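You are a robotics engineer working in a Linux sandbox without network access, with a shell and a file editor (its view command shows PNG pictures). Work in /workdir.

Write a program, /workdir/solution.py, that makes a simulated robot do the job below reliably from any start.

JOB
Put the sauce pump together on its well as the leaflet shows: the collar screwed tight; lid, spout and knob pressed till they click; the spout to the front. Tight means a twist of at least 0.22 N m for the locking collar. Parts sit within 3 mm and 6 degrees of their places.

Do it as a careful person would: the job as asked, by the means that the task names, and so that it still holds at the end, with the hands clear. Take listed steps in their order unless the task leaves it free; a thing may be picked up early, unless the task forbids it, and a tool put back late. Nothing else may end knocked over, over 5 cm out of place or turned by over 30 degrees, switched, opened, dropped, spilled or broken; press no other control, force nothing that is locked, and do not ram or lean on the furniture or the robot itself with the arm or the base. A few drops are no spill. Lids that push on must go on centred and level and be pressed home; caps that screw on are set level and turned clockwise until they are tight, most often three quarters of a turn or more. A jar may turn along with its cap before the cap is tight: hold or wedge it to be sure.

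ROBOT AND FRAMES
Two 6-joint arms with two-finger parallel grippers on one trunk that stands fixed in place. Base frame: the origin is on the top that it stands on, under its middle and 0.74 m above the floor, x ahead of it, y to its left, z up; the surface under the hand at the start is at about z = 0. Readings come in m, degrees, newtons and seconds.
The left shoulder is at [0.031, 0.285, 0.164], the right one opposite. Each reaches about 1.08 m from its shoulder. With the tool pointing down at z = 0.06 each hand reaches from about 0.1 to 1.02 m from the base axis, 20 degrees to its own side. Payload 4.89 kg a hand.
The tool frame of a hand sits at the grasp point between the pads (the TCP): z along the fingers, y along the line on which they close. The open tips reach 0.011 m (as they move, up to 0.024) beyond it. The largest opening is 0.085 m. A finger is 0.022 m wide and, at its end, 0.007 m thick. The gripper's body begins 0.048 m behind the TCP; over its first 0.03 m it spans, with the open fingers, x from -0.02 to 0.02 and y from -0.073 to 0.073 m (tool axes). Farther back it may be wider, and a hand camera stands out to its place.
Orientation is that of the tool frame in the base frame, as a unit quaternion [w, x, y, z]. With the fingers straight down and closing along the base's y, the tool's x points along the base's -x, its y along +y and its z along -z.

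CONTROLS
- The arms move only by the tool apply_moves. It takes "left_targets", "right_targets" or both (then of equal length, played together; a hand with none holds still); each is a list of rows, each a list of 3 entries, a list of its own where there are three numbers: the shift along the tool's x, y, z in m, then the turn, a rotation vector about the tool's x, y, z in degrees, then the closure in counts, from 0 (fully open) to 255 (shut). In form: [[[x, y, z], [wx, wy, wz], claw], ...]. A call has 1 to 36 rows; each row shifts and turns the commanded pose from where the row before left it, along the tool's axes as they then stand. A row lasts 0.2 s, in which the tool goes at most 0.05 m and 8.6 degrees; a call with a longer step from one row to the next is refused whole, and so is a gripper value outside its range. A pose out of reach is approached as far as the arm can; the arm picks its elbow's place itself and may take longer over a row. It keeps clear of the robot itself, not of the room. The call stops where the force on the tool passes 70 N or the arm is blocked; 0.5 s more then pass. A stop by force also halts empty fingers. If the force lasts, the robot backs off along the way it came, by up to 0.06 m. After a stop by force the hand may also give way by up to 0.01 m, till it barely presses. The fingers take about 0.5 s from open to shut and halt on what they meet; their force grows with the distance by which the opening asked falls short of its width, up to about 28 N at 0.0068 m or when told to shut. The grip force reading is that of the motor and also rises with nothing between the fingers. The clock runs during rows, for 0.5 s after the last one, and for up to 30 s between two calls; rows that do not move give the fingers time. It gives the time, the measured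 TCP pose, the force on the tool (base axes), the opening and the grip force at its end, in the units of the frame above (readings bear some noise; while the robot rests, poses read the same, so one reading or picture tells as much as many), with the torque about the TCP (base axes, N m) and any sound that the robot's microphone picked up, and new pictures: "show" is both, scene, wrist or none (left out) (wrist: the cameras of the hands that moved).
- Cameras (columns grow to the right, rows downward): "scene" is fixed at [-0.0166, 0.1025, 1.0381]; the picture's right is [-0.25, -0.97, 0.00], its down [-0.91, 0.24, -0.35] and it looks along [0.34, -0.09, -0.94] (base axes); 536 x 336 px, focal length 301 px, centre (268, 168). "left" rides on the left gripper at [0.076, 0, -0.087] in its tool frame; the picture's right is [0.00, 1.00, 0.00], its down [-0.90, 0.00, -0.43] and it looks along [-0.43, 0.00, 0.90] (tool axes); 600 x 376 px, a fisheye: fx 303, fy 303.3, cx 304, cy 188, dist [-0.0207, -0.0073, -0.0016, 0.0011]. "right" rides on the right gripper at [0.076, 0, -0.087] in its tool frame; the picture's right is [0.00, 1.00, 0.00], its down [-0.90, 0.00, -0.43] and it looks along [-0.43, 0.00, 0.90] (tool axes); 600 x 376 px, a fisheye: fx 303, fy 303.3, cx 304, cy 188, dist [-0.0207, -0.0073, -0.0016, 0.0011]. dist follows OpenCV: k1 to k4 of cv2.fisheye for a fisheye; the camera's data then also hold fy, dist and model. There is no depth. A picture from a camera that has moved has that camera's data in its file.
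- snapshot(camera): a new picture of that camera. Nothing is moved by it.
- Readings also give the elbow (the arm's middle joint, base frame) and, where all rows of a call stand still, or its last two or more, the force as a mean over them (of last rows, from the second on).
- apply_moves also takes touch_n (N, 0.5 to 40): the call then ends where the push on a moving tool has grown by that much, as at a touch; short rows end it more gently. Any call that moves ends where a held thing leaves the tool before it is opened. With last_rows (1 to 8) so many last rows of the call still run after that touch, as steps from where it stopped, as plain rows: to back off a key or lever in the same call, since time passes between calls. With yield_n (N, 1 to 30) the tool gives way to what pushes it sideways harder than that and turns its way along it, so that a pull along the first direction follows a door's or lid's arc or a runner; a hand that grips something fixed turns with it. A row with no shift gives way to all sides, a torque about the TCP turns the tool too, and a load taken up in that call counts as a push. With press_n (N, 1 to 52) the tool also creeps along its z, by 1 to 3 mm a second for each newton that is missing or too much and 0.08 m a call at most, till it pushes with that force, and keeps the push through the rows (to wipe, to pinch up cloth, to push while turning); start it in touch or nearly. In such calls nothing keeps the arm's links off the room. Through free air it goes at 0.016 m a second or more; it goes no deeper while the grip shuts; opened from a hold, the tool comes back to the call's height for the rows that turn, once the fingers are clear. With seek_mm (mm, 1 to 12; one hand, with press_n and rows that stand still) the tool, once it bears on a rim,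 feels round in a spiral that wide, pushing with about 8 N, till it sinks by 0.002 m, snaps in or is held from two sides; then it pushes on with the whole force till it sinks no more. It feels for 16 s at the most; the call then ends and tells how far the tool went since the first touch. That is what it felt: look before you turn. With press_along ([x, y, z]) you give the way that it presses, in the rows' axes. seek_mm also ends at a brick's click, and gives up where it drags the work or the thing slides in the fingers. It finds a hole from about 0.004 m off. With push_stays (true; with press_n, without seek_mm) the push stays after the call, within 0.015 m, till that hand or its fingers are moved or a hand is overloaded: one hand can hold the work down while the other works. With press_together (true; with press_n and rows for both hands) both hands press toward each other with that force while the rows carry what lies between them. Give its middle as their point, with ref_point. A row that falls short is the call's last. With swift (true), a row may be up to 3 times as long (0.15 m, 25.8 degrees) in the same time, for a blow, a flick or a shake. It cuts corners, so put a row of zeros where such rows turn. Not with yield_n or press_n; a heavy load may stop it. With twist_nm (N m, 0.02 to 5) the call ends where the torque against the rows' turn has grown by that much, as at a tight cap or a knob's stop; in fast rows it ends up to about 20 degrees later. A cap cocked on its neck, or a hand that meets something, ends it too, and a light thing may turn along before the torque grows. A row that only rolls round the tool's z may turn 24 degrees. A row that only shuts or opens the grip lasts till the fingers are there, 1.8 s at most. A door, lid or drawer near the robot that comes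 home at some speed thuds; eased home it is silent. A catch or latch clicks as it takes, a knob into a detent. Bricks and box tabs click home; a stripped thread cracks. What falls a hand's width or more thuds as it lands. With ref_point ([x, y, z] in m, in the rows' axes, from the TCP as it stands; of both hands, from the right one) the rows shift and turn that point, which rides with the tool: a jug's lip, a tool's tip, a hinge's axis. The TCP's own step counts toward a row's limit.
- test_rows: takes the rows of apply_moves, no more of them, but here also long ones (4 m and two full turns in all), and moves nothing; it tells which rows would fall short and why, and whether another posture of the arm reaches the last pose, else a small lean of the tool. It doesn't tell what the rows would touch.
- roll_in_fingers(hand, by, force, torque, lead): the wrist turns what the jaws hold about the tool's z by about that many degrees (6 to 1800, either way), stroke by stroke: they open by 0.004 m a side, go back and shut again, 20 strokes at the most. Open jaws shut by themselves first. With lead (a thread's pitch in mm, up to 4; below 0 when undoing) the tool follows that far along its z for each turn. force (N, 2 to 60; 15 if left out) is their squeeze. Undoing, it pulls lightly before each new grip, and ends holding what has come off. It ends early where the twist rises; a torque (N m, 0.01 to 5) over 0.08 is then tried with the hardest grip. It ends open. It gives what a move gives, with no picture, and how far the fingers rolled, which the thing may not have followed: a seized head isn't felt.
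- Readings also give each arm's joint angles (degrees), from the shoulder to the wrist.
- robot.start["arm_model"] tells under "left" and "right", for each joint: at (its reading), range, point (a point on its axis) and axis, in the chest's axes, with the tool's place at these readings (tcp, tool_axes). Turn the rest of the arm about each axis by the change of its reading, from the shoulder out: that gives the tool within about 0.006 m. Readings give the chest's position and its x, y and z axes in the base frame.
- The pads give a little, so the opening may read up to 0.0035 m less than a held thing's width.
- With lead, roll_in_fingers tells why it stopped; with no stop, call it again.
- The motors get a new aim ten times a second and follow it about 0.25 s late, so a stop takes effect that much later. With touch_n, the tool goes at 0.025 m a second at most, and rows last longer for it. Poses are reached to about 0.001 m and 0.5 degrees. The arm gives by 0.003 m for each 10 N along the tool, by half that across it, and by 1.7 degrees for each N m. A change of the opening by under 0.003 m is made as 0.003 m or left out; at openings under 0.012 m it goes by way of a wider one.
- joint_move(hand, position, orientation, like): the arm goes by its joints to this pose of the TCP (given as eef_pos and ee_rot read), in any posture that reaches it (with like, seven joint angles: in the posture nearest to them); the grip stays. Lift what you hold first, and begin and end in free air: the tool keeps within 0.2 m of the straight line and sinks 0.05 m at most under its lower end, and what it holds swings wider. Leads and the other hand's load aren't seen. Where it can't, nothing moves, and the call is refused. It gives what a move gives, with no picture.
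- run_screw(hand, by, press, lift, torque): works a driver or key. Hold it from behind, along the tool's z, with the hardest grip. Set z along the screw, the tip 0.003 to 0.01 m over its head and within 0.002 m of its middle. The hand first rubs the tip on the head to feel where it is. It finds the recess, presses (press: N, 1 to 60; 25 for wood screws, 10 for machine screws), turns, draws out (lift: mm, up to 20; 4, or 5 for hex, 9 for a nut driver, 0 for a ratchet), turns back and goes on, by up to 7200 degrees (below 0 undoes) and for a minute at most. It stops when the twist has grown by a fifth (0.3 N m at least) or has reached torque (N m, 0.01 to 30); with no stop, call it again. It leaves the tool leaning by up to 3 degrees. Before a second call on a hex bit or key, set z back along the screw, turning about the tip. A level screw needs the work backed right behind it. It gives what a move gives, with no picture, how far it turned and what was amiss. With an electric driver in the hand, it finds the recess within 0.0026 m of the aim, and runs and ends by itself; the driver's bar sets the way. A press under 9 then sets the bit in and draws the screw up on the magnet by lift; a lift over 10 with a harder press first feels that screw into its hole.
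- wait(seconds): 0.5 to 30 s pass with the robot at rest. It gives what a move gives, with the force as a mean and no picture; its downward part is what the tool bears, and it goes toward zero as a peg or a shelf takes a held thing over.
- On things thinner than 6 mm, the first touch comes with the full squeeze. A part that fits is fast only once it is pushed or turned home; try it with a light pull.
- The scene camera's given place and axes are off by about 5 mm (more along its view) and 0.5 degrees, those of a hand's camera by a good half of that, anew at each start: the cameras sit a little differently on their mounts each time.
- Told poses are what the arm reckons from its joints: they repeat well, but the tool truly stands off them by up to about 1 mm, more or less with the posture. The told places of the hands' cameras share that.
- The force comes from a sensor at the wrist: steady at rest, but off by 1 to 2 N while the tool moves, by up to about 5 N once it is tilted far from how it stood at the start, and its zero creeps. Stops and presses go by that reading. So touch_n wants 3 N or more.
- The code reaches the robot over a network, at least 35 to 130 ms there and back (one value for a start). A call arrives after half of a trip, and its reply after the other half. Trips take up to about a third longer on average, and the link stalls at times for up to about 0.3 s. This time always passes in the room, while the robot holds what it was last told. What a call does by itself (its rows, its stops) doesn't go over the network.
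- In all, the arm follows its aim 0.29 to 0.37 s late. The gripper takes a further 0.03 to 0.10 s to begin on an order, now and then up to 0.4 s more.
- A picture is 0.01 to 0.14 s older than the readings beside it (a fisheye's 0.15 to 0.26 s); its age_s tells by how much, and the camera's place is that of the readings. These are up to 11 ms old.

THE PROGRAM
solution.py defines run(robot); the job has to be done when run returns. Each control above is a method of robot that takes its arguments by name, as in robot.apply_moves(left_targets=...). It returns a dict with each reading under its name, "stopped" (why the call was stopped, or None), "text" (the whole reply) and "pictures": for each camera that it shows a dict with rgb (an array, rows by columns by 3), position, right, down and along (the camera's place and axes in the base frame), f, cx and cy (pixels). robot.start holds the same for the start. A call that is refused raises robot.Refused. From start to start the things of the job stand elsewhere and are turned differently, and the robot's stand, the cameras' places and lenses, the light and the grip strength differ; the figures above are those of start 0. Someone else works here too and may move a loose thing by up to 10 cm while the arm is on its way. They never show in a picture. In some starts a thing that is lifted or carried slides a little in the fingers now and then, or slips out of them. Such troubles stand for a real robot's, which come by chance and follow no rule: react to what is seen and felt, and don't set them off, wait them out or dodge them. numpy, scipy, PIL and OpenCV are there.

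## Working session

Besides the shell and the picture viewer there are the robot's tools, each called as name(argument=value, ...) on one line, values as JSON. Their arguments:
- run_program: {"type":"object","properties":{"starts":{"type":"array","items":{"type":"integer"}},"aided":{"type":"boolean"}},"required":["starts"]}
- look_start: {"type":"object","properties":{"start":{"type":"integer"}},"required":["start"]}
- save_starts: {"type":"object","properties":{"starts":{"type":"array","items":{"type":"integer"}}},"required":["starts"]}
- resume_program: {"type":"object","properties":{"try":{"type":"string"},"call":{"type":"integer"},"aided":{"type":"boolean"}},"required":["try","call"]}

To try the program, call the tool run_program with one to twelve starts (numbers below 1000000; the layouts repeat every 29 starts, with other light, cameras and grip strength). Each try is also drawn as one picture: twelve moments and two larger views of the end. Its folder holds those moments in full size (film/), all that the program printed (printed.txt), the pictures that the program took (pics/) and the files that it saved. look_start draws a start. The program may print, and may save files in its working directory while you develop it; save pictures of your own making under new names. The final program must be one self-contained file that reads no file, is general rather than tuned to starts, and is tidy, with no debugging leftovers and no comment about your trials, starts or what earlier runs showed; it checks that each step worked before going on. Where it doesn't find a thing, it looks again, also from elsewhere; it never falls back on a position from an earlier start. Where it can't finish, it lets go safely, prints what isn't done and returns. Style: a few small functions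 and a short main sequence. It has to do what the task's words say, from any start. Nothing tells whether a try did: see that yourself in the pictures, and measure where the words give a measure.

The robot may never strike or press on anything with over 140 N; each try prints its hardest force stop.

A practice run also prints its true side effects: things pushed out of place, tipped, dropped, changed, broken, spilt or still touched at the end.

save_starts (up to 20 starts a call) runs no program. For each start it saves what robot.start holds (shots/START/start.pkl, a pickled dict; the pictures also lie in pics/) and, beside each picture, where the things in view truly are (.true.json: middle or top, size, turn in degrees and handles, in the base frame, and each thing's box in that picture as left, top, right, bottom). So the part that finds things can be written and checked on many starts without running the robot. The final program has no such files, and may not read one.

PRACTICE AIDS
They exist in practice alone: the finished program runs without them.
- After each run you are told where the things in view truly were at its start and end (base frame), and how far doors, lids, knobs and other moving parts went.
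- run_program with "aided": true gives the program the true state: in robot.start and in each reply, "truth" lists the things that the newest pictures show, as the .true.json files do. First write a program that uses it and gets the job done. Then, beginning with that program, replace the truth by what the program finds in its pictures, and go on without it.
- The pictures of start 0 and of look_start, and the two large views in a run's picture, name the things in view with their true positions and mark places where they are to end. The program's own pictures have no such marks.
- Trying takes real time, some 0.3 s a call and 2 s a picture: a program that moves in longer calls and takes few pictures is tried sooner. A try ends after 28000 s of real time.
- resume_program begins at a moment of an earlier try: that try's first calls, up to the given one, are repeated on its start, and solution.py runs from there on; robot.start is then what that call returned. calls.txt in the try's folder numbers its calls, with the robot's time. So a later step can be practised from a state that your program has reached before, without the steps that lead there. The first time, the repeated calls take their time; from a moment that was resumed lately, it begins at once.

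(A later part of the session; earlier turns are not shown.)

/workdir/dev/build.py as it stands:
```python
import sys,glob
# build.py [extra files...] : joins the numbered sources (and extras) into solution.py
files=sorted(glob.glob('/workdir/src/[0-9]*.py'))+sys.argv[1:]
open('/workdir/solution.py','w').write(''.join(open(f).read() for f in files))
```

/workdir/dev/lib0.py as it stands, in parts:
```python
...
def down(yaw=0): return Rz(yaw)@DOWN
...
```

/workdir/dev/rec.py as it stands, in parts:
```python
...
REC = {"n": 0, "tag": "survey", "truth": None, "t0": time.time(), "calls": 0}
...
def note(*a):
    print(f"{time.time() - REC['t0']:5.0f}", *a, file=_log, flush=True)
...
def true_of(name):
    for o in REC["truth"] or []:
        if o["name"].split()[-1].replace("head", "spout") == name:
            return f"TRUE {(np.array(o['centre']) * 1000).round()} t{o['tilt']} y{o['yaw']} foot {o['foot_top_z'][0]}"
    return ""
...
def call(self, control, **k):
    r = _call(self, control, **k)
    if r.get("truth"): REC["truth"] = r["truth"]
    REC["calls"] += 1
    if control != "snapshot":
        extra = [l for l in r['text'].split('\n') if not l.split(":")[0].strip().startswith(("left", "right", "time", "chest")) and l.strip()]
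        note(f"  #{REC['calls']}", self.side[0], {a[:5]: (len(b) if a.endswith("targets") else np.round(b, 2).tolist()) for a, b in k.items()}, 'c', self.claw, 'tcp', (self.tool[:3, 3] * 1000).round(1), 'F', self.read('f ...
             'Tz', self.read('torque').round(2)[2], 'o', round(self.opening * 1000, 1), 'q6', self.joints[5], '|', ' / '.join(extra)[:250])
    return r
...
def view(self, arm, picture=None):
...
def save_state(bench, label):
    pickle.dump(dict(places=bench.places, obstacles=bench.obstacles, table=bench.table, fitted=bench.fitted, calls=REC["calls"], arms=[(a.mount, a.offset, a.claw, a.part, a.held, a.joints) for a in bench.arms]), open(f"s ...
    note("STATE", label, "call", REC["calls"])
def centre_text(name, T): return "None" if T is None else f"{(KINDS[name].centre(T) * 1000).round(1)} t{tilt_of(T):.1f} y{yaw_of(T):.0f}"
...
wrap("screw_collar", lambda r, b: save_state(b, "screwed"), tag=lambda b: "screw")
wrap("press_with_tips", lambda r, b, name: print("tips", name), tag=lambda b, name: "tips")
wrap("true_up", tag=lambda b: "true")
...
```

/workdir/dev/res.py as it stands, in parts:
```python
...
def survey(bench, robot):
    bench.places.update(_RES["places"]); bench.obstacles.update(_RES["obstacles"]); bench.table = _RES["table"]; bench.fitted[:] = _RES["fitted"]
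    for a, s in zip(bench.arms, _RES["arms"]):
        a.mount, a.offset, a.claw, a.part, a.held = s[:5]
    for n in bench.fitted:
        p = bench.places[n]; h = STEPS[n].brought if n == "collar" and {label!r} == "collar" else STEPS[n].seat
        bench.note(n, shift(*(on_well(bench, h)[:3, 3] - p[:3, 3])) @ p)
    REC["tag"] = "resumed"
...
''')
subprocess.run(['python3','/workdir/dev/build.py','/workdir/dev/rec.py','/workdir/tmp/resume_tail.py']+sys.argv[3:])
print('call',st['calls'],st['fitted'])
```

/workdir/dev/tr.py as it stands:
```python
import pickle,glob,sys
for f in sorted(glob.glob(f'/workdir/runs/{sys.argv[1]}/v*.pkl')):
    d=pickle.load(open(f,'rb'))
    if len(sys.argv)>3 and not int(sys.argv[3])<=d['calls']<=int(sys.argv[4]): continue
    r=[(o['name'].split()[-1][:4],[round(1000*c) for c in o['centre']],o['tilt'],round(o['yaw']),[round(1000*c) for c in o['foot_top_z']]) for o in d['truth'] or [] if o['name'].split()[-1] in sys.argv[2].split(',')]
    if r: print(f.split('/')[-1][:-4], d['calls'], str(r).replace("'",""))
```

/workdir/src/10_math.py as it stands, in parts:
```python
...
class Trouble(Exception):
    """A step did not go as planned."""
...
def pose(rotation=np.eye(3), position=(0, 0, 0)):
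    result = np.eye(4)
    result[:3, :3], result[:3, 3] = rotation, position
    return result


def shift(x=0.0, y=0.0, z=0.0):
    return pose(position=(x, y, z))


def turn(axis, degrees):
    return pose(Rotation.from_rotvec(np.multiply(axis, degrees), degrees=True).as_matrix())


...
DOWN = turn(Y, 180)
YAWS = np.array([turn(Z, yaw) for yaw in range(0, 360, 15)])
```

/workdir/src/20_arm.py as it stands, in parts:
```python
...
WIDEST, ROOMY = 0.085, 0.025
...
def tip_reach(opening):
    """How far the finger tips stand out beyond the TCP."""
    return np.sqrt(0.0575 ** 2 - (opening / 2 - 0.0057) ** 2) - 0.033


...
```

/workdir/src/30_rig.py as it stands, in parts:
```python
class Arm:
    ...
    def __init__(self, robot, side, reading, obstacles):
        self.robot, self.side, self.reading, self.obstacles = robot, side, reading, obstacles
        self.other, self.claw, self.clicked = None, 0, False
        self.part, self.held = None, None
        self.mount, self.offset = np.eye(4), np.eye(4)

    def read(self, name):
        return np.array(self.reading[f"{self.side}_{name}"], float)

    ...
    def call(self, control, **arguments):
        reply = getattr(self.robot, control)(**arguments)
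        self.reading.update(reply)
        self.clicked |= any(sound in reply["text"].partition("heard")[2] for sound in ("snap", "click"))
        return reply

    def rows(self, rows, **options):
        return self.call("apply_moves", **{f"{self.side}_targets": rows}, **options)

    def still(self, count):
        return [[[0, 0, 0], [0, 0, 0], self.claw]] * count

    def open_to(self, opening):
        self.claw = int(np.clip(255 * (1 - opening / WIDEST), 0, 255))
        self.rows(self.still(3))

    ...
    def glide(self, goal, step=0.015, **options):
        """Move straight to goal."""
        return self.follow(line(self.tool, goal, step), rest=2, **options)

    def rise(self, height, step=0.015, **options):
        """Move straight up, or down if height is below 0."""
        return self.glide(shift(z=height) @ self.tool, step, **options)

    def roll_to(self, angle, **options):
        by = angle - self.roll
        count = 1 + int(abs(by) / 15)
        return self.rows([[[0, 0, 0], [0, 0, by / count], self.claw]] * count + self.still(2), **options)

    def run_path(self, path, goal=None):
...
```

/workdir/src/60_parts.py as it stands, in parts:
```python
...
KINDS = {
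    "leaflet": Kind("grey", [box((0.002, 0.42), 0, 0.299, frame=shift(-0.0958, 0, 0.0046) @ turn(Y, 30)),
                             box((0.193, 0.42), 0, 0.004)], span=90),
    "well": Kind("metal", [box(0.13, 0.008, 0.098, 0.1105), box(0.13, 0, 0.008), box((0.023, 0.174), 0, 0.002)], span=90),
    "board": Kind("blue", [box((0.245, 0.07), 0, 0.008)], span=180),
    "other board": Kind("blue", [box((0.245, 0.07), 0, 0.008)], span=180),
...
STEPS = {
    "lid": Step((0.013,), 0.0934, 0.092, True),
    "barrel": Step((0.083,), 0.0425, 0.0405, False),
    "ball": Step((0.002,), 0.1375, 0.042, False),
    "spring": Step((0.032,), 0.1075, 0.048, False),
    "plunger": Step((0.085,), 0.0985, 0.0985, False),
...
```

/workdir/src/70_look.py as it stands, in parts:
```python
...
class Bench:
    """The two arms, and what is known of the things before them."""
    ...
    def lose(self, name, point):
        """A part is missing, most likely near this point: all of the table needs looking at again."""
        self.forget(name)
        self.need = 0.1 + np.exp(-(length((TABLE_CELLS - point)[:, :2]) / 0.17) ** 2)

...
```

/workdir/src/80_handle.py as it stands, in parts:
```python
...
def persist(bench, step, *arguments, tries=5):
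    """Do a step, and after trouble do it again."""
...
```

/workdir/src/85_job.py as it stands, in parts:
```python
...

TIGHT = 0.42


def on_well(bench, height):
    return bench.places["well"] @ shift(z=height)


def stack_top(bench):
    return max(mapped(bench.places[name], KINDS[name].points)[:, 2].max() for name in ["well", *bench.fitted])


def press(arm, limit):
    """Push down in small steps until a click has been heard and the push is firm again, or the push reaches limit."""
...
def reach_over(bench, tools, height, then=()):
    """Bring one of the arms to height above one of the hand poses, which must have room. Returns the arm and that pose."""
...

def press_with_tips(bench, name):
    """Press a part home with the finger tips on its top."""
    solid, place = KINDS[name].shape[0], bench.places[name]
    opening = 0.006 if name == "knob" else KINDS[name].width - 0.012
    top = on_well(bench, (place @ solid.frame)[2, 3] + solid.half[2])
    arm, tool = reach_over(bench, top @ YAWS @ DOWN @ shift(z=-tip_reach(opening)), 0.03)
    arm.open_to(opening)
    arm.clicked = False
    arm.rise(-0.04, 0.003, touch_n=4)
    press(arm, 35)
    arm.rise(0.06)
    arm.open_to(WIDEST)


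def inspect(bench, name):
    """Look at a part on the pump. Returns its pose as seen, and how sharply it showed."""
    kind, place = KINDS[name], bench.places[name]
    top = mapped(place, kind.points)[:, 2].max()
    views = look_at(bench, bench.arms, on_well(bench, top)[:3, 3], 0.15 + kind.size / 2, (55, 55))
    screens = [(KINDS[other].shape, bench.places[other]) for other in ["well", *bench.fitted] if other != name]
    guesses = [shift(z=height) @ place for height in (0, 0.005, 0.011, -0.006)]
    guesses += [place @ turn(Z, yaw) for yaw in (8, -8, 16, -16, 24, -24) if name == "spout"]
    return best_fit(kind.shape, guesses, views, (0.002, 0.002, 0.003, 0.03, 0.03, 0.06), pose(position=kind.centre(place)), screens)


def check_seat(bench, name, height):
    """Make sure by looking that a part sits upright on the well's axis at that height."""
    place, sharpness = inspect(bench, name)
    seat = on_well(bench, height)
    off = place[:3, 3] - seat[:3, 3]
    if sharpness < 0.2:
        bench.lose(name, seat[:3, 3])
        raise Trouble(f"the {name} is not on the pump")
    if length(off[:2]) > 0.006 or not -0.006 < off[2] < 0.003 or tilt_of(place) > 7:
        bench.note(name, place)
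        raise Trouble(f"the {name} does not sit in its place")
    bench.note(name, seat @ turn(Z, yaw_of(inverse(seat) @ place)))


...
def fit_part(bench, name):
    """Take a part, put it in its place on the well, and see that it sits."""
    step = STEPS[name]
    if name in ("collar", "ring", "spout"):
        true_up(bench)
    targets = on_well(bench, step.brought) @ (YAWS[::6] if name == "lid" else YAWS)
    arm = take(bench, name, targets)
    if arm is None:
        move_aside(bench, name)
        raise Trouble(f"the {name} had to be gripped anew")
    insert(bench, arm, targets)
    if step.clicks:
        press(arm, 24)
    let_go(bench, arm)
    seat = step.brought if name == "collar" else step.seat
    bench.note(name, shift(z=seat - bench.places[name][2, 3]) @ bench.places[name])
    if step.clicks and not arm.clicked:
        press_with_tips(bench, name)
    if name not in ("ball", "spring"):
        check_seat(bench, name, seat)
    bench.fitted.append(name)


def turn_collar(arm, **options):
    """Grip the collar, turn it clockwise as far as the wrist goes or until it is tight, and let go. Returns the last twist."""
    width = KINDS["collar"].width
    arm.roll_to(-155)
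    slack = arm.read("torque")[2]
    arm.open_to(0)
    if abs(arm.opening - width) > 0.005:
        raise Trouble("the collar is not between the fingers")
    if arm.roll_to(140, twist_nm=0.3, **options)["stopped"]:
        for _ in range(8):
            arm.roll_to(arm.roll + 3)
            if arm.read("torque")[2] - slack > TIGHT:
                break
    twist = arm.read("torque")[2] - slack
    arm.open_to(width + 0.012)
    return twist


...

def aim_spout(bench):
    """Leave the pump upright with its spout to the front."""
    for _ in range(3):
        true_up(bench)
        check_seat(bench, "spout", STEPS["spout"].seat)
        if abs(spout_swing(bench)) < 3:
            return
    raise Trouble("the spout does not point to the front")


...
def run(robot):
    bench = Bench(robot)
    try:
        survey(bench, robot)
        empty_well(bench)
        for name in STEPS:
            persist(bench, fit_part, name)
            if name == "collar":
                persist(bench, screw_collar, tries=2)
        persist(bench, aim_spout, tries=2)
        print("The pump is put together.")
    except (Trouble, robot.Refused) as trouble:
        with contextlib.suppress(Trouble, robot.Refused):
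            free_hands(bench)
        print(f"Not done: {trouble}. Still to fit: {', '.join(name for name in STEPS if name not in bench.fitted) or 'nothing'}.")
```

```bash
cd /workdir && grep -H "heard" runs/03*/log.txt | grep -v "heard: snap$\|heard: thud$" | cut -c1-220; echo; grep -h -o "stopped in row [0-9]* ([a-z]* hand): .*" runs/03*/log.txt | sed 's/row [0-9]* ([a-z]* hand)//' | sort | uniq -c | cut -c1-330; grep -B8 -A25 "#281" runs/032_start11/log.txt | grep -v "  view" | cut -c1-200
```

```text
runs/032_start13/log.txt: 1295   #238 l {'left_': 22, 'twist': 0.3} c 255 tcp [307.4 -47.9 160.5] F [-25.5 -10.6  10.2] Tz -0.04 o 51.1 q6 -139.7 | heard: pop
runs/032_start7/log.txt: 1470   #273 r {'right': 22, 'twist': 0.3} c 255 tcp [308.2 250.2 153.7] F [-0.7  0.3  1.3] Tz -0.58 o 51.2 q6 -151.2 | heard: pop / stopped in row 2 (right hand): the torque grew by the amount as
runs/032_start9/log.txt: 1273   #243 r {'right': 3} c 64 tcp [309.1 150.2 156. ] F [ 0.4 -0.1  1.9] Tz -0.03 o 63.5 q6 140.1 | heard: pop

      4 stopped in : it sank and bears again, or is held from two sides; the commanded pose is now the measured one
     60 stopped in : the force on the tool changed by as much as was asked; the commanded pose now lies on the row's line, as far along as the tool got
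      3 stopped in : the held thing left the tool; the commanded pose is now the measured one
     14 stopped in : the torque grew by the amount asked; the commanded pose is now the measured one
 1466   #273 r {'right': 3} c 64 tcp [258.2  50.1 156.6] F [-0.1  0.3  0.4] Tz 0.01 o 64.1 q6 140.0 | 
 1471   #274 r {'right': 22} c 64 tcp [258.   50.2 156.1] F [0.2 0.7 0.3] Tz 0.01 o 64.1 q6 -155.0 | 
 1474   #275 r {'right': 3} c 255 tcp [258.1  50.1 156.5] F [0.2 0.6 0.1] Tz 0.02 o 52.8 q6 -154.9 | 
 1498   #276 r {'right': 22, 'twist': 0.3} c 255 tcp [258.1  49.8 154. ] F [ 0.7  1.4 -5.5] Tz 0.07 o 52.8 q6 139.7 | 
 1505   #277 r {'right': 3} c 64 tcp [258.3  50.1 154.2] F [-0.3  0.1  5.5] Tz 0.0 o 63.6 q6 139.7 | 
 1507   #278 r {'right': 3} c 64 tcp [258.3  50.1 157.4] F [ 0.   0.4 -0.1] Tz 0.0 o 63.6 q6 139.7 | 
 1512   #279 r {'right': 22} c 64 tcp [258.6  50.2 157.9] F [-0.2  0.5  0.2] Tz 0.0 o 63.6 q6 -154.8 | 
 1517   #280 r {'right': 3} c 255 tcp [258.6  50.1 158.4] F [0.3 0.1 1.1] Tz -0.01 o 52.1 q6 -154.6 | 
 1524   #281 r {'right': 22, 'twist': 0.3} c 255 tcp [259.5  49.3 163.9] F [-0.5  0.7  2.3] Tz -0.01 o 13.7 q6 -97.4 | stopped in row 5 (right hand): the held thing left the tool; the commanded pose i
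 1528   #282 r {'right': 3} c 255 tcp [259.3  49.1 163.9] F [-0.4  0.1  0.7] Tz 0.02 o 13.7 q6 -94.5 | 
 1531   #283 r {'right': 3} c 255 tcp [259.4  49.2 163.9] F [-0.6  0.4  0.4] Tz 0.01 o 13.7 q6 -91.5 | 
 1535   #284 r {'right': 3} c 255 tcp [259.4  49.2 163.9] F [-0.4  0.2  0.5] Tz 0.02 o 13.7 q6 -88.5 | 
 1538   #285 r {'right': 3} c 255 tcp [259.4  49.1 163.9] F [0.3 0.7 0.3] Tz 0.0 o 13.7 q6 -85.6 | 
 1541   #286 r {'right': 3} c 255 tcp [259.3  49.1 163.9] F [-0.1  0.5  0.4] Tz -0.01 o 13.7 q6 -82.3 | 
 1544   #287 r {'right': 3} c 255 tcp [259.3  49.1 163.9] F [-0.4 -0.1  0.3] Tz 0.01 o 13.7 q6 -79.3 | 
 1548   #288 r {'right': 3} c 255 tcp [259.2  49.  163.9] F [-0.3  0.1  0.5] Tz 0.01 o 13.7 q6 -76.6 | 
 1550   #289 r {'right': 3} c 255 tcp [259.2  49.  163.9] F [0.  0.3 0.2] Tz 0.0 o 13.7 q6 -73.6 | 
 1552   #290 r {'right': 3} c 64 tcp [259.2  49.  163.9] F [0.1 0.3 0.2] Tz 0.01 o 64.1 q6 -73.6 | 
 1554   #291 r {'right': 3} c 64 tcp [258.7  49.7 155.4] F [0.1 0.1 0.8] Tz 0.02 o 64.1 q6 -73.5 | 
 1555   #292 r {'right': 8} c 64 tcp [258.7  49.8 155.3] F [0.  0.2 0.8] Tz 0.01 o 64.1 q6 -154.7 | 
 1557   #293 r {'right': 3} c 255 tcp [258.7  50.  155.7] F [-0.3  0.4  0.9] Tz 0.01 o 52.3 q6 -154.7 | 
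 1559   #294 r {'right': 22, 'twist': 0.3} c 255 tcp [258.8  50.  155.9] F [ 0.1 -0.1  1.1] Tz -0.01 o 51.1 q6 -154.2 | stopped in row 2 (right hand): the torque grew by the amount asked; the commande
 1562   #295 r {'right': 3} c 255 tcp [258.8  50.  155.8] F [0.5 0.2 0.3] Tz 0.19 o 51.1 q6 -151.3 | 
 1564   #296 r {'right': 3} c 255 tcp [258.8  50.  155.8] F [ 0.4 -0.2  0.6] Tz 0.27 o 51.1 q6 -148.8 | 
 1566   #297 r {'right': 3} c 255 tcp [258.8  49.9 155.8] F [1.  0.  0.8] Tz 0.46 o 51.1 q6 -145.9 | 
 1567   #298 r {'right': 3} c 64 tcp [258.8  50.  155.8] F [0.7 0.3 0.6] Tz 0.01 o 64.3 q6 -145.2 | 
 1569   #299 r {'right': 8} c 64 tcp [258.6  50.2 231.1] F [-0.1  0.2 -0.1] Tz -0.01 o 64.3 q6 -145.2 | 
 1571   #300 r {'right': 3} c 0 tcp [258.6  50.2 231. ] F [ 0.2  0.4 -0.2] Tz 0.0 o 85.0 q6 -145.2 | 
 1571 > inspect on_collar
 1576   #301 r {'right': 16} c 0 tcp [284.6  34.4 220.7] F [-0.6  1.4 -0.1] Tz 0.08 o 85.0 q6 -124.6 | 
 1584   #303 r {'right': 27} c 0 tcp [243.4  24.4 221.3] F [-1.   0.6  0.6] Tz -0.12 o 85.0 q6 -9.9 | 
 1585 best_fit 2 [258.5  49.9 115. ] t0.0 y0 -> [258.7  49.3 114.3] t1.6 y0 0.53 ['TRUE [258.  50. 127.] t0 y-132.0 foot 0.115']
```

```bash
cd /workdir && for s in 7 1 6 8; do echo == $s; awk '/> screw_collar/,/STATE screwed/' runs/032_start$s/log.txt | grep -v "  view" | sed -n '5,40p' | cut -c7-150 | sed 's/head pan.*\]//' ; done; python3 dev/tr.py 032_start7 lid,collar 230 420 | awk 'NR%3==0'| cut -c1-200
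```

```text
== 7
  #241 r {'right': 3} c 64 tcp [308.  251.3 225.9] F [1.1 0.  0.7] Tz -0.02 o 64.4 q6 -15.8 | 
  #242 r {'right': 16, 'touch': 6} c 64 tcp [307.6 249.6 156.8] F [0.5 0.  1. ] Tz 0.02 o 64.4 q6 -16.1 | 
  #243 r {'right': 12} c 64 tcp [307.8 249.8 155.7] F [0.5 0.  0.8] Tz 0.0 o 64.4 q6 -155.1 | 
  #244 r {'right': 3} c 255 tcp [307.7 249.9 156. ] F [0.7 0.2 0.8] Tz -0.01 o 52.4 q6 -155.1 | 
  #245 r {'right': 22, 'twist': 0.3, 'press': 4} c 255 tcp [308.2 249.8 153.7] F [ 3.4 -1.4  5.2] Tz 0.02 o 52.4 q6 140.4 | 
  #246 r {'right': 3} c 64 tcp [308.2 249.8 153.7] F [1.3 0.1 0.6] Tz -0.01 o 63.6 q6 140.5 | 
  #247 r {'right': 3} c 64 tcp [307.2 250.3 153.8] F [0.9 0.  0.9] Tz 0.0 o 63.6 q6 140.1 | 
  #248 r {'right': 22} c 64 tcp [307.2 250.3 153.8] F [ 0.8 -0.3  0.6] Tz -0.01 o 63.6 q6 -155.0 | 
  #249 r {'right': 3} c 255 tcp [307.4 250.1 154. ] F [ 3.6 -1.3  0.6] Tz 0.02 o 52.8 q6 -155.0 | 
  #250 r {'right': 22, 'twist': 0.3} c 255 tcp [308.  249.7 153.3] F [ 4.3 -0.1  0.4] Tz 0.09 o 52.8 q6 139.7 | 
  #251 r {'right': 3} c 64 tcp [307.  249.9 154.3] F [ 0.8 -0.2  0.3] Tz -0.01 o 64.0 q6 139.8 | 
  #252 r {'right': 3} c 64 tcp [307.4 250.9 156.1] F [ 0.8 -0.3  0.2] Tz -0.02 o 64.0 q6 139.8 | 
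  #253 r {'right': 22} c 64 tcp [307.4 250.9 155.6] F [ 0.9 -0.4  0.4] Tz 0.0 o 64.0 q6 -154.8 | 
  #254 r {'right': 3} c 255 tcp [308.2 250.3 156.4] F [ 0.9 -0.4  2.9] Tz 0.0 o 52.8 q6 -154.8 | 
  #255 r {'right': 22, 'twist': 0.3} c 255 tcp [307.8 250.3 154. ] F [ 1.1  0.7 -4.5] Tz -0.05 o 52.8 q6 139.7 | 
  #256 r {'right': 3} c 64 tcp [307.9 250.6 153.5] F [ 0.5 -0.4  4.2] Tz -0.01 o 64.0 q6 139.7 | 
  #257 r {'right': 3} c 64 tcp [307.8 250.1 158.3] F [ 0.7 -0.1  0.7] Tz -0.01 o 64.0 q6 139.7 | 
  #258 r {'right': 22} c 64 tcp [307.3 250.2 158. ] F [1.  0.  0.7] Tz 0.0 o 64.0 q6 -154.9 | 
  #259 r {'right': 3} c 255 tcp [307.7 250.  158.4] F [-0.2 -4.1  1.6] Tz -0.01 o 52.4 q6 -154.9 | 
  #260 r {'right': 22, 'twist': 0.3} c 255 tcp [307.5 250.6 162.1] F [-0.4 -0.8 10.9] Tz -0.04 o 32.8 q6 61.1 | stopped in row 17 (right hand): 
  #261 r {'right': 3} c 255 tcp [307.7 250.8 163.2] F [-0.1 -2.6 12.8] Tz 0.05 o 14.0 q6 63.7 | 
  #262 r {'right': 3} c 255 tcp [307.9 250.7 163.2] F [ 0.1 -3.4 12.8] Tz 0.02 o 14.0 q6 66.6 | 
  #263 r {'right': 3} c 255 tcp [308.2 250.7 163. ] F [ 0.3 -3.3 12.6] Tz -0.01 o 14.0 q6 69.4 | 
  #264 r {'right': 3} c 255 tcp [308.6 250.4 163. ] F [ 1.7 -3.5 13.2] Tz 0.05 o 14.0 q6 72.5 | 
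  #265 r {'right': 3} c 255 tcp [308.4 250.4 163. ] F [ 1.6 -3.8 13. ] Tz 0.05 o 14.0 q6 75.6 | 
  #266 r {'right': 3} c 255 tcp [308.3 250.4 163. ] F [ 1.8 -3.7 12.7] Tz 0.07 o 14.0 q6 78.4 | 
  #267 r {'right': 3} c 255 tcp [308.2 250.3 163. ] F [ 1.7 -3.4 12.4] Tz 0.07 o 14.0 q6 81.8 | 
  #268 r {'right': 3} c 255 tcp [308.3 250.2 163. ] F [ 0.1 -3.2 12.4] Tz 0.05 o 14.0 q6 84.7 | 
  #269 r {'right': 3} c 64 tcp [308.3 250.3 163. ] F [0.7 0.1 0.6] Tz -0.03 o 64.0 q6 84.8 | 
  #270 r {'right': 3} c 64 tcp [307.7 251.  153.5] F [ 0.6 -0.4  7.6] Tz 0.01 o 64.0 q6 84.8 | 
  #271 r {'right': 18} c 64 tcp [307.7 250.5 153.6] F [1.3 0.  7.5] Tz -0.01 o 64.0 q6 -155.4 | 
  #272 r {'right': 3} c 255 tcp [308.4 250.5 153.8] F [2.5 1.  9.2] Tz -0.15 o 52.8 q6 -155.4 | 
  #273 r {'right': 22, 'twist': 0.3} c 255 tcp [308.2 250.2 153.7] F [-0.7  0.3  1.3] Tz -0.58 o 51.2 q6 -151.2 | heard: pop / stopped in row 2 
  #274 r {'right': 3} c 255 tcp [308.2 250.2 153.7] F [0.1 1.6 0. ] Tz 0.25 o 51.2 q6 -149.4 | 
  #275 r {'right': 3} c 255 tcp [308.2 250.2 153.7] F [ 1.  -0.5  1. ] Tz 0.7 o 51.2 q6 -147.2 | 
  #276 r {'right': 3} c 64 tcp [308.2 250.2 153.7] F [0.6 0.  1. ] Tz 0.02 o 63.6 q6 -146.2 | heard: snap
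== 1
  #256 r {'right': 3} c 64 tcp [309.  149.2 225.4] F [ 0.  -0.2  0.1] Tz 0.01 o 64.0 q6 -110.4 | 
  #257 r {'right': 16, 'touch': 6} c 64 tcp [308.5 149.4 155.7] F [0.4 0.1 0.1] Tz 0.01 o 64.0 q6 -110.4 | 
  #258 r {'right': 5} c 64 tcp [308.5 149.4 155.6] F [ 0.6 -0.1  0.6] Tz 0.01 o 64.0 q6 -155.3 | 
  #259 r {'right': 3} c 255 tcp [308.3 149.9 156. ] F [ 0.  -0.7  3. ] Tz 0.01 o 52.6 q6 -155.3 | 
  #260 r {'right': 22, 'twist': 0.3, 'press': 4} c 255 tcp [308.  150.  153.5] F [0.1 3.2 3.1] Tz 0.13 o 52.6 q6 140.2 | head pan, tilt: [11.5, 
  #261 r {'right': 3} c 64 tcp [308.  150.1 154. ] F [ 0.8 -0.1  2. ] Tz 0.01 o 64.0 q6 140.2 | 
  #262 r {'right': 3} c 64 tcp [309.1 149.1 154.2] F [ 0.  -0.1  0.3] Tz 0.01 o 64.0 q6 140.1 | 
  #263 r {'right': 22} c 64 tcp [309.1 149.4 154.1] F [ 0.4 -0.3  0.4] Tz 0.01 o 64.0 q6 -155.0 | 
  #264 r {'right': 3} c 255 tcp [308.9 150.2 154.7] F [-1.   4.1  0.1] Tz -0.02 o 52.3 q6 -154.9 | 
  #265 r {'right': 22, 'twist': 0.3} c 255 tcp [308.2 150.3 153.9] F [-2.3  2.8 -0.3] Tz 0.09 o 52.3 q6 139.8 | 
  #266 r {'right': 3} c 64 tcp [308.2 150.3 154.3] F [ 0.4 -0.3  1.1] Tz 0.0 o 64.4 q6 139.8 | 
  #267 r {'right': 3} c 64 tcp [309.5 148.4 156.5] F [ 0.2  0.  -0.2] Tz 0.0 o 64.4 q6 139.6 | 
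  #268 r {'right': 22} c 64 tcp [309.3 148.7 156.3] F [0.5 0.  0.2] Tz 0.01 o 64.4 q6 -155.0 | 
  #269 r {'right': 3} c 255 tcp [308.6 150.  157. ] F [-0.1  5.7  1. ] Tz -0.01 o 51.1 q6 -155.0 | 
  #270 r {'right': 22, 'twist': 0.3} c 255 tcp [308.3 150.3 154.8] F [-1.8  6.8  0.5] Tz 0.04 o 51.1 q6 139.9 | 
  #271 r {'right': 3} c 64 tcp [308.3 150.4 154.8] F [ 0.8 -0.1  0.2] Tz 0.01 o 63.6 q6 139.9 | 
  #272 r {'right': 3} c 64 tcp [309.5 147.5 157.3] F [ 0.6 -0.2 -0.1] Tz 0.0 o 63.6 q6 139.8 | 
  #273 r {'right': 22} c 64 tcp [309.6 148.1 157.3] F [ 0.1 -0.1 -0.7] Tz -0.01 o 63.6 q6 -154.8 | 
  #274 r {'right': 3} c 255 tcp [308.9 150.  158.3] F [-0.6  5.9  1.1] Tz -0.02 o 51.9 q6 -154.7 | 
  #275 r {'right': 22, 'twist': 0.3} c 255 tcp [307.8 149.8 157. ] F [ 1.7 -0.6  1. ] Tz -0.16 o 51.5 q6 55.8 |  / s
  #276 r {'right': 3} c 255 tcp [307.3 149.8 157.1] F [ 0.2 -0.4  0.1] Tz 0.84 o 51.5 q6 56.5 | 
  #277 r {'right': 3} c 64 tcp [307.3 149.8 157.1] F [ 0.5 -0.6  0.5] Tz 0.01 o 63.6 q6 58.1 | 
  #278 r {'right': 8} c 64 tcp [307.3 149.6 231.8] F [ 0.8 -0.2 -0.4] Tz 0.0 o 64.0 q6 58.1 | 
  #279 r {'right': 3} c 0 tcp [307.3 149.6 231.7] F [ 0.6 -0.1 -0.1] Tz 0.0 o 85.0 q6 58.1 | 
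> inspect on_collar
  #280 r {'right': 29} c 0 tcp [279.5 142.7 220.4] F [0.2 0.1 0.7] Tz 0.02 o 85.0 q6 44.8 | 
  #282 l {'left_': 32} c 0 tcp [337.3 156.7 220.8] F [ 0.5 -0.5 -2.3] Tz -0.07 o 85.0 q6 -158.9 | 
best_fit 2 [308.5 149.6 115. ] t0.0 y-0 -> [308.3 149.4 114.1] t1.0 y-0 0.54 ['TRUE [308. 150. 127.] t0 y-60.0 foot 0.115']
STATE screwed call 283
== 6
  #243 r {'right': 3} c 64 tcp [308.1 150.8 225.9] F [ 0.4 -0.6 -1.2] Tz -0.04 o 64.4 q6 23.9 | 
  #244 r {'right': 16, 'touch': 6} c 64 tcp [308.4 150.7 155.7] F [-0.1 -1.3 -0.2] Tz -0.04 o 64.0 q6 24.1 | 
  #245 r {'right': 14} c 64 tcp [308.3 150.9 155.5] F [ 0.  -1.  -0.2] Tz -0.05 o 64.4 q6 -154.8 | 
  #246 r {'right': 3} c 255 tcp [308.8 150.5 155.9] F [ 3.1  1.  -0.6] Tz -0.03 o 51.2 q6 -154.7 | 
  #247 r {'right': 22, 'twist': 0.3, 'press': 4} c 255 tcp [307.4 149.8 154.8] F [-0.2 -0.9  0.2] Tz -0.28 o 51.2 q6 27.1 | stopped in row 13 (r
  #248 r {'right': 3} c 255 tcp [307.4 149.8 154.8] F [ 0.4 -0.9 -0.9] Tz 0.09 o 51.2 q6 29.2 | 
  #249 r {'right': 3} c 255 tcp [307.4 149.9 154.8] F [ 0.1 -0.7 -0.8] Tz 0.15 o 51.2 q6 32.1 | 
  #250 r {'right': 3} c 255 tcp [307.4 149.9 154.8] F [ 0.4 -0.5 -1.1] Tz 0.1 o 51.2 q6 35.2 | 
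  #251 r {'right': 3} c 255 tcp [307.3 149.9 154.8] F [ 0.  -0.5 -1. ] Tz 0.17 o 51.2 q6 38.1 | 
  #252 r {'right': 3} c 255 tcp [307.3 150.  154.8] F [-0.1 -0.6 -0.6] Tz 0.13 o 51.2 q6 41.0 | 
  #253 r {'right': 3} c 255 tcp [307.3 150.  154.8] F [ 0.6 -0.2  0.6] Tz 0.13 o 51.2 q6 44.4 | 
  #254 r {'right': 3} c 255 tcp [307.3 150.1 154.8] F [-0.1 -0.8 -0.5] Tz 0.11 o 51.2 q6 47.2 | 
  #255 r {'right': 3} c 255 tcp [307.4 150.1 154.8] F [ 0.5 -0.9 -0.6] Tz 0.16 o 51.2 q6 50.3 | 
  #256 r {'right': 3} c 64 tcp [307.4 150.1 155.3] F [ 0.1 -0.7  1.9] Tz -0.04 o 63.6 q6 50.3 | 
  #257 r {'right': 3} c 64 tcp [308.  149.9 155.6] F [ 0.3 -0.9 -0.4] Tz -0.04 o 63.6 q6 50.3 | 
  #258 r {'right': 16} c 64 tcp [307.9 150.1 155.6] F [-0.2 -0.8 -0.5] Tz -0.05 o 63.6 q6 -154.9 | 
  #259 r {'right': 3} c 255 tcp [307.9 150.2 155.8] F [ 0.  -0.5 -0.4] Tz -0.03 o 51.9 q6 -154.8 | 
  #260 r {'right': 22, 'twist': 0.3} c 255 tcp [307.9 150.  155.2] F [-0.7 -0.7 -0.3] Tz 0.03 o 51.7 q6 139.9 | 
  #261 r {'right': 3} c 64 tcp [308.  150.2 155.6] F [-0.1 -1.  -0.1] Tz -0.05 o 63.6 q6 139.9 | 
  #262 r {'right': 3} c 64 tcp [308.  150.2 155.6] F [-0.1 -0.7 -0.4] Tz -0.05 o 63.6 q6 139.9 | 
  #263 r {'right': 22} c 64 tcp [309.  150.2 155.3] F [-0.1 -0.6 -0.5] Tz -0.04 o 63.6 q6 -154.8 | 
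  #264 r {'right': 3} c 255 tcp [308.8 150.7 155.7] F [ 0.3 -0.2 -0.1] Tz -0.03 o 52.4 q6 -154.7 | 
  #265 r {'right': 22, 'twist': 0.3} c 255 tcp [308.1 150.5 155.3] F [-1.4  2.  -0.6] Tz 0.06 o 52.4 q6 139.8 | 
  #266 r {'right': 3} c 64 tcp [308.9 150.3 155.8] F [ 0.2  0.  -0.6] Tz -0.05 o 64.4 q6 139.7 | 
  #267 r {'right': 3} c 64 tcp [308.9 150.3 155.8] F [-0.1  0.  -0.3] Tz -0.04 o 64.4 q6 139.7 | 
  #268 r {'right': 22} c 64 tcp [308.1 150.1 155.7] F [ 0.1 -1.   0.3] Tz -0.04 o 64.4 q6 -154.4 | 
  #269 r {'right': 3} c 255 tcp [308.1 150.1 156.1] F [ 0.  -0.9 -0.1] Tz -0.04 o 52.8 q6 -154.4 | 
  #270 r {'right': 22, 'twist': 0.3} c 255 tcp [308.2 150.  155.2] F [-0.2 -0.9 -0.9] Tz -0.4 o 52.8 q6 137.0 | stopped in row 21 (right hand): 
  #271 r {'right': 3} c 255 tcp [308.2 150.  155.2] F [ 0.2  0.4 -0.6] Tz 0.43 o 52.8 q6 138.5 | 
  #272 r {'right': 3} c 64 tcp [308.2 150.  155.4] F [-0.7 -0.1 -0.2] Tz -0.05 o 63.6 q6 139.0 | 
  #273 r {'right': 7} c 64 tcp [307.7 149.8 230.2] F [-0.1 -0.1 -1.3] Tz -0.06 o 63.6 q6 139.0 | 
  #274 r {'right': 3} c 0 tcp [307.7 149.8 230.1] F [ 0.   0.  -1.1] Tz -0.07 o 85.0 q6 139.0 | 
> inspect on_collar
  #275 r {'right': 14} c 0 tcp [287.  172.  220.8] F [ 0.5 -1.  -1.5] Tz 0.02 o 85.0 q6 120.7 | 
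  #277 r {'right': 11} c 0 tcp [242.8 164.1 401.3] F [ 0.1 -0.5 -1. ] Tz -0.04 o 85.0 q6 120.5 | 
  #278 l {'left_': 12} c 0 tcp [329.1 171.5 221.6] F [ 0.8 -0.1  0.8] Tz -0.05 o 85.0 q6 -141.1 | 
== 8
  #204 r {'right': 3} c 64 tcp [308.9 150.1 225.4] F [ 0.   0.4 -0.8] Tz 0.01 o 64.3 q6 39.3 | 
  #205 r {'right': 16, 'touch': 6} c 64 tcp [309.  150.2 155.4] F [0.6 0.4 0.2] Tz 0.03 o 64.3 q6 39.0 | 
  #206 r {'right': 15} c 64 tcp [308.9 150.4 155.4] F [ 0.5  0.6 -0.5] Tz 0.02 o 64.3 q6 -154.8 | 
  #207 r {'right': 3} c 255 tcp [309.  150.3 155.7] F [ 0.5  0.8 -0.3] Tz 0.02 o 52.5 q6 -154.7 | 
  #208 r {'right': 22, 'twist': 0.3, 'press': 4} c 255 tcp [307.9 150.2 155. ] F [-4.1 -0.7  4.5] Tz 0.1 o 52.0 q6 139.5 | 
  #209 r {'right': 3} c 64 tcp [307.8 150.2 155.4] F [0.3 0.3 0.8] Tz 0.01 o 64.0 q6 139.6 | 
  #210 r {'right': 3} c 64 tcp [309.6 150.1 155.6] F [-2.6  0.   4.6] Tz 0.03 o 64.0 q6 139.5 | 
  #211 r {'right': 22} c 64 tcp [310.1 150.2 155.6] F [-0.8  0.2  4.7] Tz 0.01 o 64.0 q6 -154.7 | 
  #212 r {'right': 3} c 255 tcp [310.  150.6 155.8] F [-1.9  3.1  4.3] Tz 0.02 o 52.8 q6 -154.6 | 
  #213 r {'right': 22, 'twist': 0.3} c 255 tcp [308.1 151.1 154.9] F [-7.2  1.4  5. ] Tz 0.1 o 52.5 q6 139.5 | 
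  #214 r {'right': 3} c 64 tcp [308.  151.2 155.8] F [0.2 0.5 1.3] Tz 0.02 o 63.7 q6 139.5 | 
  #215 r {'right': 3} c 64 tcp [309.5 149.9 155.9] F [-3.   2.5  4.7] Tz 0.02 o 63.7 q6 139.8 | 
  #216 r {'right': 22} c 64 tcp [311.1 149.8 155.8] F [-0.4  0.7  4.9] Tz 0.01 o 63.7 q6 -155.1 | 
  #217 r {'right': 3} c 255 tcp [310. 151. 156.] F [-3.2  6.5  4.3] Tz -0.03 o 52.8 q6 -155.1 | 
  #218 r {'right': 22, 'twist': 0.3} c 255 tcp [306.4 150.7 154.9] F [-0.3  0.8  0.2] Tz -0.14 o 52.8 q6 79.0 | stopped in row 18 (right hand): 
  #219 r {'right': 3} c 255 tcp [306.4 150.8 154.9] F [ 0.7  0.7 -0.6] Tz 0.12 o 52.8 q6 81.3 | 
  #220 r {'right': 3} c 255 tcp [306.4 150.9 154.9] F [ 0.6  0.8 -0.8] Tz 0.11 o 52.8 q6 84.4 | 
  #221 r {'right': 3} c 255 tcp [306.5 151.  154.9] F [ 0.2  0.9 -1.2] Tz 0.15 o 52.8 q6 87.5 | 
  #222 r {'right': 3} c 255 tcp [306.5 151.1 154.9] F [ 0.9  0.6 -0.6] Tz 0.11 o 52.8 q6 90.5 | 
  #223 r {'right': 3} c 255 tcp [306.6 151.2 154.9] F [ 0.5  0.9 -0.3] Tz 0.12 o 52.8 q6 93.5 | 
  #224 r {'right': 3} c 255 tcp [306.7 151.2 154.9] F [ 0.7  0.7 -0.6] Tz 0.11 o 52.8 q6 96.5 | 
  #225 r {'right': 3} c 255 tcp [306.6 151.1 155. ] F [ 0.8  0.9 -0.7] Tz 0.1 o 52.8 q6 99.5 | 
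  #226 r {'right': 3} c 255 tcp [306.7 151.2 155. ] F [ 2.8  2.6 -1.5] Tz 0.13 o 52.8 q6 102.4 | 
  #227 r {'right': 3} c 64 tcp [305.8 150.7 155.5] F [-0.4  0.3  1.2] Tz 0.02 o 63.7 q6 102.9 | 
  #228 r {'right': 3} c 64 tcp [308.8 149.9 155.9] F [-0.3  0.5  0.7] Tz 0.01 o 64.0 q6 102.7 | 
  #229 r {'right': 20} c 64 tcp [309.4 150.3 155.4] F [ 0.3  0.5 -0.4] Tz 0.02 o 64.0 q6 -155.5 | 
  #230 r {'right': 3} c 255 tcp [309.4 150.3 155.9] F [-0.1  0.   2.3] Tz 0.0 o 52.0 q6 -155.5 | 
  #231 r {'right': 22, 'twist': 0.3} c 255 tcp [308.2 149.8 155.7] F [ 0.5 -0.6  0.4] Tz -0.46 o 51.2 q6 89.5 | stopped in row 18 (right hand): 
  #232 r {'right': 3} c 255 tcp [308.2 149.8 155.7] F [ 0.5  0.5 -0.5] Tz 0.64 o 51.2 q6 90.3 | 
  #233 r {'right': 3} c 64 tcp [308.2 149.8 155.6] F [ 0.   0.8 -0.5] Tz 0.03 o 64.3 q6 91.3 | 
  #234 r {'right': 7} c 64 tcp [308.  149.5 230.5] F [ 0.3  0.8 -0.9] Tz 0.02 o 64.3 q6 91.3 | 
  #235 r {'right': 3} c 0 tcp [308.  149.5 230.5] F [ 0.4  0.5 -0.8] Tz 0.01 o 85.0 q6 91.3 | 
> inspect on_collar
  #236 r {'right': 15} c 0 tcp [278.4 150.1 221. ] F [-0.8  0.8 -0.3] Tz -0.01 o 85.0 q6 65.3 | 
  #238 r {'right': 24} c 0 tcp [309.1 120.4 221.2] F [-1.3  1.5 -1.4] Tz -0.1 o 85.0 q6 -42.7 | 
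best_fit 2 [308.8 150.  115. ] t0.0 y-0 -> [308.7 149.7 114.8] t1.5 y-0 0.53 ['TRUE [308. 150. 127.] t0 y-156.0 foot 0.115']
v062_on_collar 280 [(lid, [308, 250, 109], 0, -91, [92, 125]), (coll, [308, 250, 127], 0, -93, [115, 140])]
v065_see_ring 301 [(lid, [308, 250, 109], 0, -91, [92, 125]), (coll, [308, 250, 127], 0, -93, [115, 140])]
v068_held_ring 313 [(lid, [308, 250, 109], 0, -91, [92, 125]), (coll, [308, 250, 127], 0, -93, [115, 140])]
v071_see_spout 341 [(lid, [308, 250, 109], 0, -91, [92, 125]), (coll, [308, 250, 127], 0, -93, [115, 140])]
v074_held_spout 352 [(lid, [308, 250, 109], 0, -91, [92, 125]), (coll, [308, 250, 127], 0, -93, [115, 140])]
v077_on_spout 376 [(lid, [308, 250, 109], 0, -91, [92, 125]), (coll, [308, 250, 127], 0, -93, [115, 140])]
v080_knob 382 [(lid, [308, 250, 109], 0, -91, [92, 125]), (coll, [308, 250, 127], 0, -93, [115, 140])]
v083_on_knob 410 [(lid, [308, 250, 109], 0, -91, [92, 125]), (coll, [308, 250, 127], 0, -93, [115, 140])]
```

```bash
cd /workdir && python3 - <<'EOF'
import re
p='src/30_rig.py'; s=open(p).read()
s=s.replace('''        self.other, self.claw, self.clicked = None, 0, False
''','''        self.other, self.claw, self.clicked, self.popped = None, 0, False, False
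''')
s=s.replace('''        self.clicked |= any(sound in reply["text"].partition("heard")[2] for sound in ("snap", "click"))
''','''        sounds = reply["text"].partition("heard")[2]
        self.clicked |= "snap" in sounds or "click" in sounds
        self.popped |= "pop" in sounds
''')
s=s.replace('''    def roll_to(self, angle, **options):
        by = angle - self.roll
        count = 1 + int(abs(by) / 15)
        return self.rows([[[0, 0, 0], [0, 0, by / count], self.claw]] * count + self.still(2), **options)
''','''    def roll_to(self, angle, lead=0.0, **options):
        """Turn the hand about its own axis, going along it by lead for each full turn."""
        by = angle - self.roll
        count = 1 + int(abs(by) / (8 if lead else 15))
        return self.rows([[[0, 0, lead * by / count / 360], [0, 0, by / count], self.claw]] * count + self.still(2), **options)
''')
open(p,'w').write(s)
p='src/85_job.py'; s=open(p).read()
a=s.index('def press_with_tips'); b=s.index('def inspect')
s=s[:a]+'''def press_with_tips(bench):
    """Press all that is on the well home, with the finger tips on its top."""
    opening = 0.006 if "plunger" in bench.fitted else 0.032
    arm, _ = reach_over(bench, on_well(bench, stack_top(bench)) @ YAWS @ DOWN @ shift(z=-tip_reach(opening)), 0.03)
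    arm.open_to(opening)
    arm.rise(-0.04, 0.003, touch_n=4)
    arm.clicked = arm.popped = arm.other.popped = False
    press(arm, 35)
    arm.rise(0.06)
    arm.open_to(WIDEST)


'''+s[b:]
s=s.replace('''    if step.clicks and not arm.clicked:
        press_with_tips(bench, name)
    if name not in ("ball", "spring"):
        check_seat(bench, name, seat)
    bench.fitted.append(name)
''','''    bench.fitted.append(name)
    if step.clicks and not arm.clicked:
        press_with_tips(bench)
    if name not in ("ball", "spring"):
        check_seat(bench, name, seat)
''')
s=s.replace('''    if sharpness < 0.2:
        bench.lose(name, seat[:3, 3])
''','''    if sharpness < 0.2:
        bench.fitted.remove(name)
        bench.lose(name, seat[:3, 3])
''').replace('''> 7:
        bench.note(name, place)
''','''> 7:
        bench.fitted.remove(name)
        bench.note(name, place)
''')
a=s.index('def turn_collar'); b=s.index('def aim_spout')
s=s[:a]+'''def turn_collar(arm):
    """Grip the collar, follow its thread for one stroke or until it is tight, and let go. Returns the last twist."""
    width = KINDS["collar"].width
    slack = arm.read("torque")[2]
    arm.open_to(0)
    if abs(arm.opening - width) > 0.005:
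        raise Trouble("the collar is not between the fingers")
    if arm.roll_to(STROKE / 2, PITCH, twist_nm=0.3)["stopped"]:
        for _ in range(8):
            arm.roll_to(arm.roll + 2)
            if arm.read("torque")[2] - slack > TIGHT:
                break
    twist = arm.read("torque")[2] - slack
    arm.open_to(width + 0.012)
    arm.roll_to(-STROKE / 2, PITCH)
    return twist


def screw_collar(bench):
    """Screw the collar down. The fingers only just reach it past the plunger's rod, so each stroke ends with the palm at the rod."""
    tools = on_well(bench, stack_top(bench) - 0.048) @ YAWS @ DOWN
    arm, tool = reach_over(bench, tools, 0.07, then=tools[::3])
    arm.open_to(KINDS["collar"].width + 0.012)
    arm.roll_to(-STROKE / 2)
    arm.glide(pose(arm.tool[:3, :3], tool[:3, 3] + 0.01 * Z), 0.005, touch_n=6)
    arm.rise(-0.015, 0.001, touch_n=3)
    if abs(arm.tool[2, 3] - tool[2, 3]) > 0.0045:
        raise Trouble("the hand does not come down on the plunger")
    arm.rise(PITCH * STROKE / 360 + 0.0003)
    tight = any(turn_collar(arm) > TIGHT for _ in range(14))
    arm.rise(0.075)
    arm.open_to(WIDEST)
    if not tight:
        raise Trouble("the collar does not get tight")
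    bench.note("collar", on_well(bench, STEPS["collar"].seat))
    check_seat(bench, "collar", STEPS["collar"].seat)


'''+s[b:]
s=s.replace('TIGHT = 0.42\n','TIGHT, PITCH, STROKE = 0.42, 0.003, 160\n')
s=s.replace('''                persist(bench, screw_collar, tries=2)
''','''                persist(bench, screw_collar, tries=2)
            if any(arm.popped for arm in bench.arms):
                persist(bench, press_with_tips, tries=2)
''')
open(p,'w').write(s)
p='dev/rec.py'; s=open(p).read()
s=s.replace('lambda r, b, name: print("tips", name), tag=lambda b, name: "tips")','lambda r, b: print("tips"), tag=lambda b: "tips")')
s=s.replace('''for l in r['text'].split('\\n') if not l.split(":")[0].strip().startswith(("left", "right", "time", "chest"))''','''for l in r['text'].split('\\n') if not l.split(":")[0].strip().startswith(("left", "right", "time", "chest", "head pan"))''')
s=s.replace('''    note("STATE", label, "call", REC["calls"])''','''    import resource; note("STATE", label, "call", REC["calls"], "MB", resource.getrusage(0).ru_maxrss // 1024)''')
open(p,'w').write(s)
EOF
cat > tmp/exp1.py <<'EOF'

def run(robot):
    bench = Bench(robot)
    survey(bench, robot)
    bench.note("collar", on_well(bench, STEPS["collar"].seat))
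    press_with_tips(bench)
    bench.view(bench.arms[0]); note(true_of("lid"), true_of("plunger")); bench.view(bench.arms[1]); note(true_of("lid"), true_of("plunger"))
EOF
python3 dev/res.py 032_start9 screwed tmp/exp1.py
```

```text
call 256 ['lid', 'barrel', 'ball', 'spring', 'plunger', 'collar']
```

resume_program(try="032_start9", call=256, aided=true)

```text
start 9: the program ran to its end; ended at 719 s after 19 calls; force stops 0; side effects: none; picture: runs/033_start9/film.png
truly, at the start (base frame, m): pump barrel middle [0.243, 0.264, 0.048], turned 148.0 degrees; valve ball middle [0.286, 0.556, 0.008], turned -114.0 degrees; pump spring middle [0.288, 0.405, 0.011], turned -178.0 degrees; pump plunger middle [0.221, 0.523, 0.061], turned -91.0 degrees; portion ring middle [0.371, -0.17, 0.008], turned -153.0 degrees; well lid middle [0.404, -0.06, 0.017], turned -4.0 degrees; locking collar middle [0.436, 0.165, 0.013], turned -133.0 degrees; spout head middle [0.152, 0.16, 0.01], turned 83.0 degrees; pump knob middle [0.209, -0.286, 0.013], turned 169.0 degrees; leaflet middle [0.606, 0.178, 0.133], turned -92.0 degrees; drying board middle [0.253, -0.11, 0.011], turned -90.0 degrees
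truly, at the end (base frame, m): pump plunger middle [0.308, 0.15, 0.152], turned -44.0 degrees; portion ring middle [0.371, -0.17, 0.008], turned -153.0 degrees; well lid middle [0.308, 0.15, 0.11], turned -1.0 degrees; locking collar middle [0.308, 0.15, 0.129], turned -148.0 degrees; spout head middle [0.152, 0.16, 0.01], turned 83.0 degrees; pump knob middle [0.209, -0.286, 0.013], turned 169.0 degrees; leaflet middle [0.606, 0.178, 0.133], turned -92.0 degrees; drying board middle [0.253, -0.11, 0.011], turned -90.0 degrees; drying board middle [0.22, 0.433, 0.012], turned -91.0 degrees
tips
```

```bash
cd /workdir && cut -c1-200 runs/033_start9/log.txt; ls runs/033_start9; tail -5 runs/033_start9/calls.txt | cut -c1-300
```

```text
  971 > press_with_tips tips
  975   #257 r {'right': 11} c 0 tcp [134.8 -23.8 367. ] F [-0.4  0.1 -0.9] Tz -0.03 o 85.0 q6 45.4 | 
  978   #258 l {'left_': 9} c 0 tcp [308.6 149.9 257.6] F [-0.3  0.5  0.1] Tz -0.04 o 84.8 q6 -154.2 | 
  979   #259 l {'left_': 3} c 0 tcp [308.6 149.9 257.6] F [-0.9  0.4  0. ] Tz -0.03 o 84.8 q6 -154.2 | 
  981   #260 l {'left_': 3} c 237 tcp [308.1 149.8 258.3] F [0.1 0.5 0.1] Tz -0.04 o 6.0 q6 -154.3 | 
  985   #261 l {'left_': 16, 'touch': 4} c 237 tcp [308.5 149.5 228.1] F [-0.1  0.4  1.1] Tz -0.02 o 6.0 q6 -154.2 | stopped in row 13 (left hand): the force on the tool changed by as much as was aske
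  989   #262 l {'left_': 3} c 237 tcp [308.5 149.4 228. ] F [0.2 0.5 3.3] Tz -0.03 o 6.0 q6 -154.2 | 
  993   #263 l {'left_': 3} c 237 tcp [308.8 149.3 227.9] F [-0.3  0.8  8. ] Tz -0.03 o 6.0 q6 -154.2 | 
  997   #264 l {'left_': 3} c 237 tcp [308.4 149.3 227.9] F [ 0.3  0.8 10.3] Tz -0.03 o 6.0 q6 -154.1 | 
 1001   #265 l {'left_': 3} c 237 tcp [309.  149.1 227.8] F [-0.9  1.5 15.7] Tz -0.02 o 6.0 q6 -154.2 | 
 1006   #266 l {'left_': 3} c 237 tcp [308.9 149.7 227.8] F [-0.4  0.1 18. ] Tz -0.02 o 6.0 q6 -154.3 | 
 1011   #267 l {'left_': 3} c 237 tcp [308.9 149.3 227.7] F [-0.9  0.7 23.5] Tz -0.02 o 6.0 q6 -154.1 | 
 1015   #268 l {'left_': 3} c 237 tcp [308.9 149.1 227.9] F [-0.8  1.2 25.7] Tz -0.02 o 6.0 q6 -154.1 | 
 1020   #269 l {'left_': 3} c 237 tcp [309.4 149.2 227.9] F [-1.5  1.3 31.9] Tz -0.03 o 6.5 q6 -154.1 | 
 1025   #270 l {'left_': 3} c 237 tcp [309.3 149.1 227.9] F [-1.8  1.5 32.6] Tz -0.03 o 6.5 q6 -154.1 | 
 1029   #271 l {'left_': 3} c 237 tcp [309.3 149.  227.9] F [-1.9  1.8 38.2] Tz -0.03 o 6.5 q6 -154.0 | 
 1033   #272 l {'left_': 7} c 237 tcp [308.  149.8 273.1] F [-0.5  0.6  0.2] Tz -0.05 o 6.0 q6 -154.3 | 
 1035   #273 l {'left_': 3} c 0 tcp [308.  149.8 273.1] F [-0.2  0.6  0. ] Tz -0.04 o 85.0 q6 -154.3 | 
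 1037   view v001_resumed left
 1037 TRUE [308. 150. 110.] t0 y-1.0 foot 0.093 TRUE [308. 150. 152.] t0 y-44.0 foot 0.099
 1039   view v002_resumed right
 1039 TRUE [308. 150. 110.] t0 y-1.0 foot 0.093 TRUE [308. 150. 152.] t0 y-44.0 foot 0.099
calls.txt
film
film.png
log.txt
pics
printed.txt
solution.py
v001_resumed.pkl
v002_resumed.pkl
271 714.8 s apply_moves
272 716.9 s apply_moves
273 718.8 s apply_moves
274 718.8 s snapshot
275 719.0 s snapshot
```

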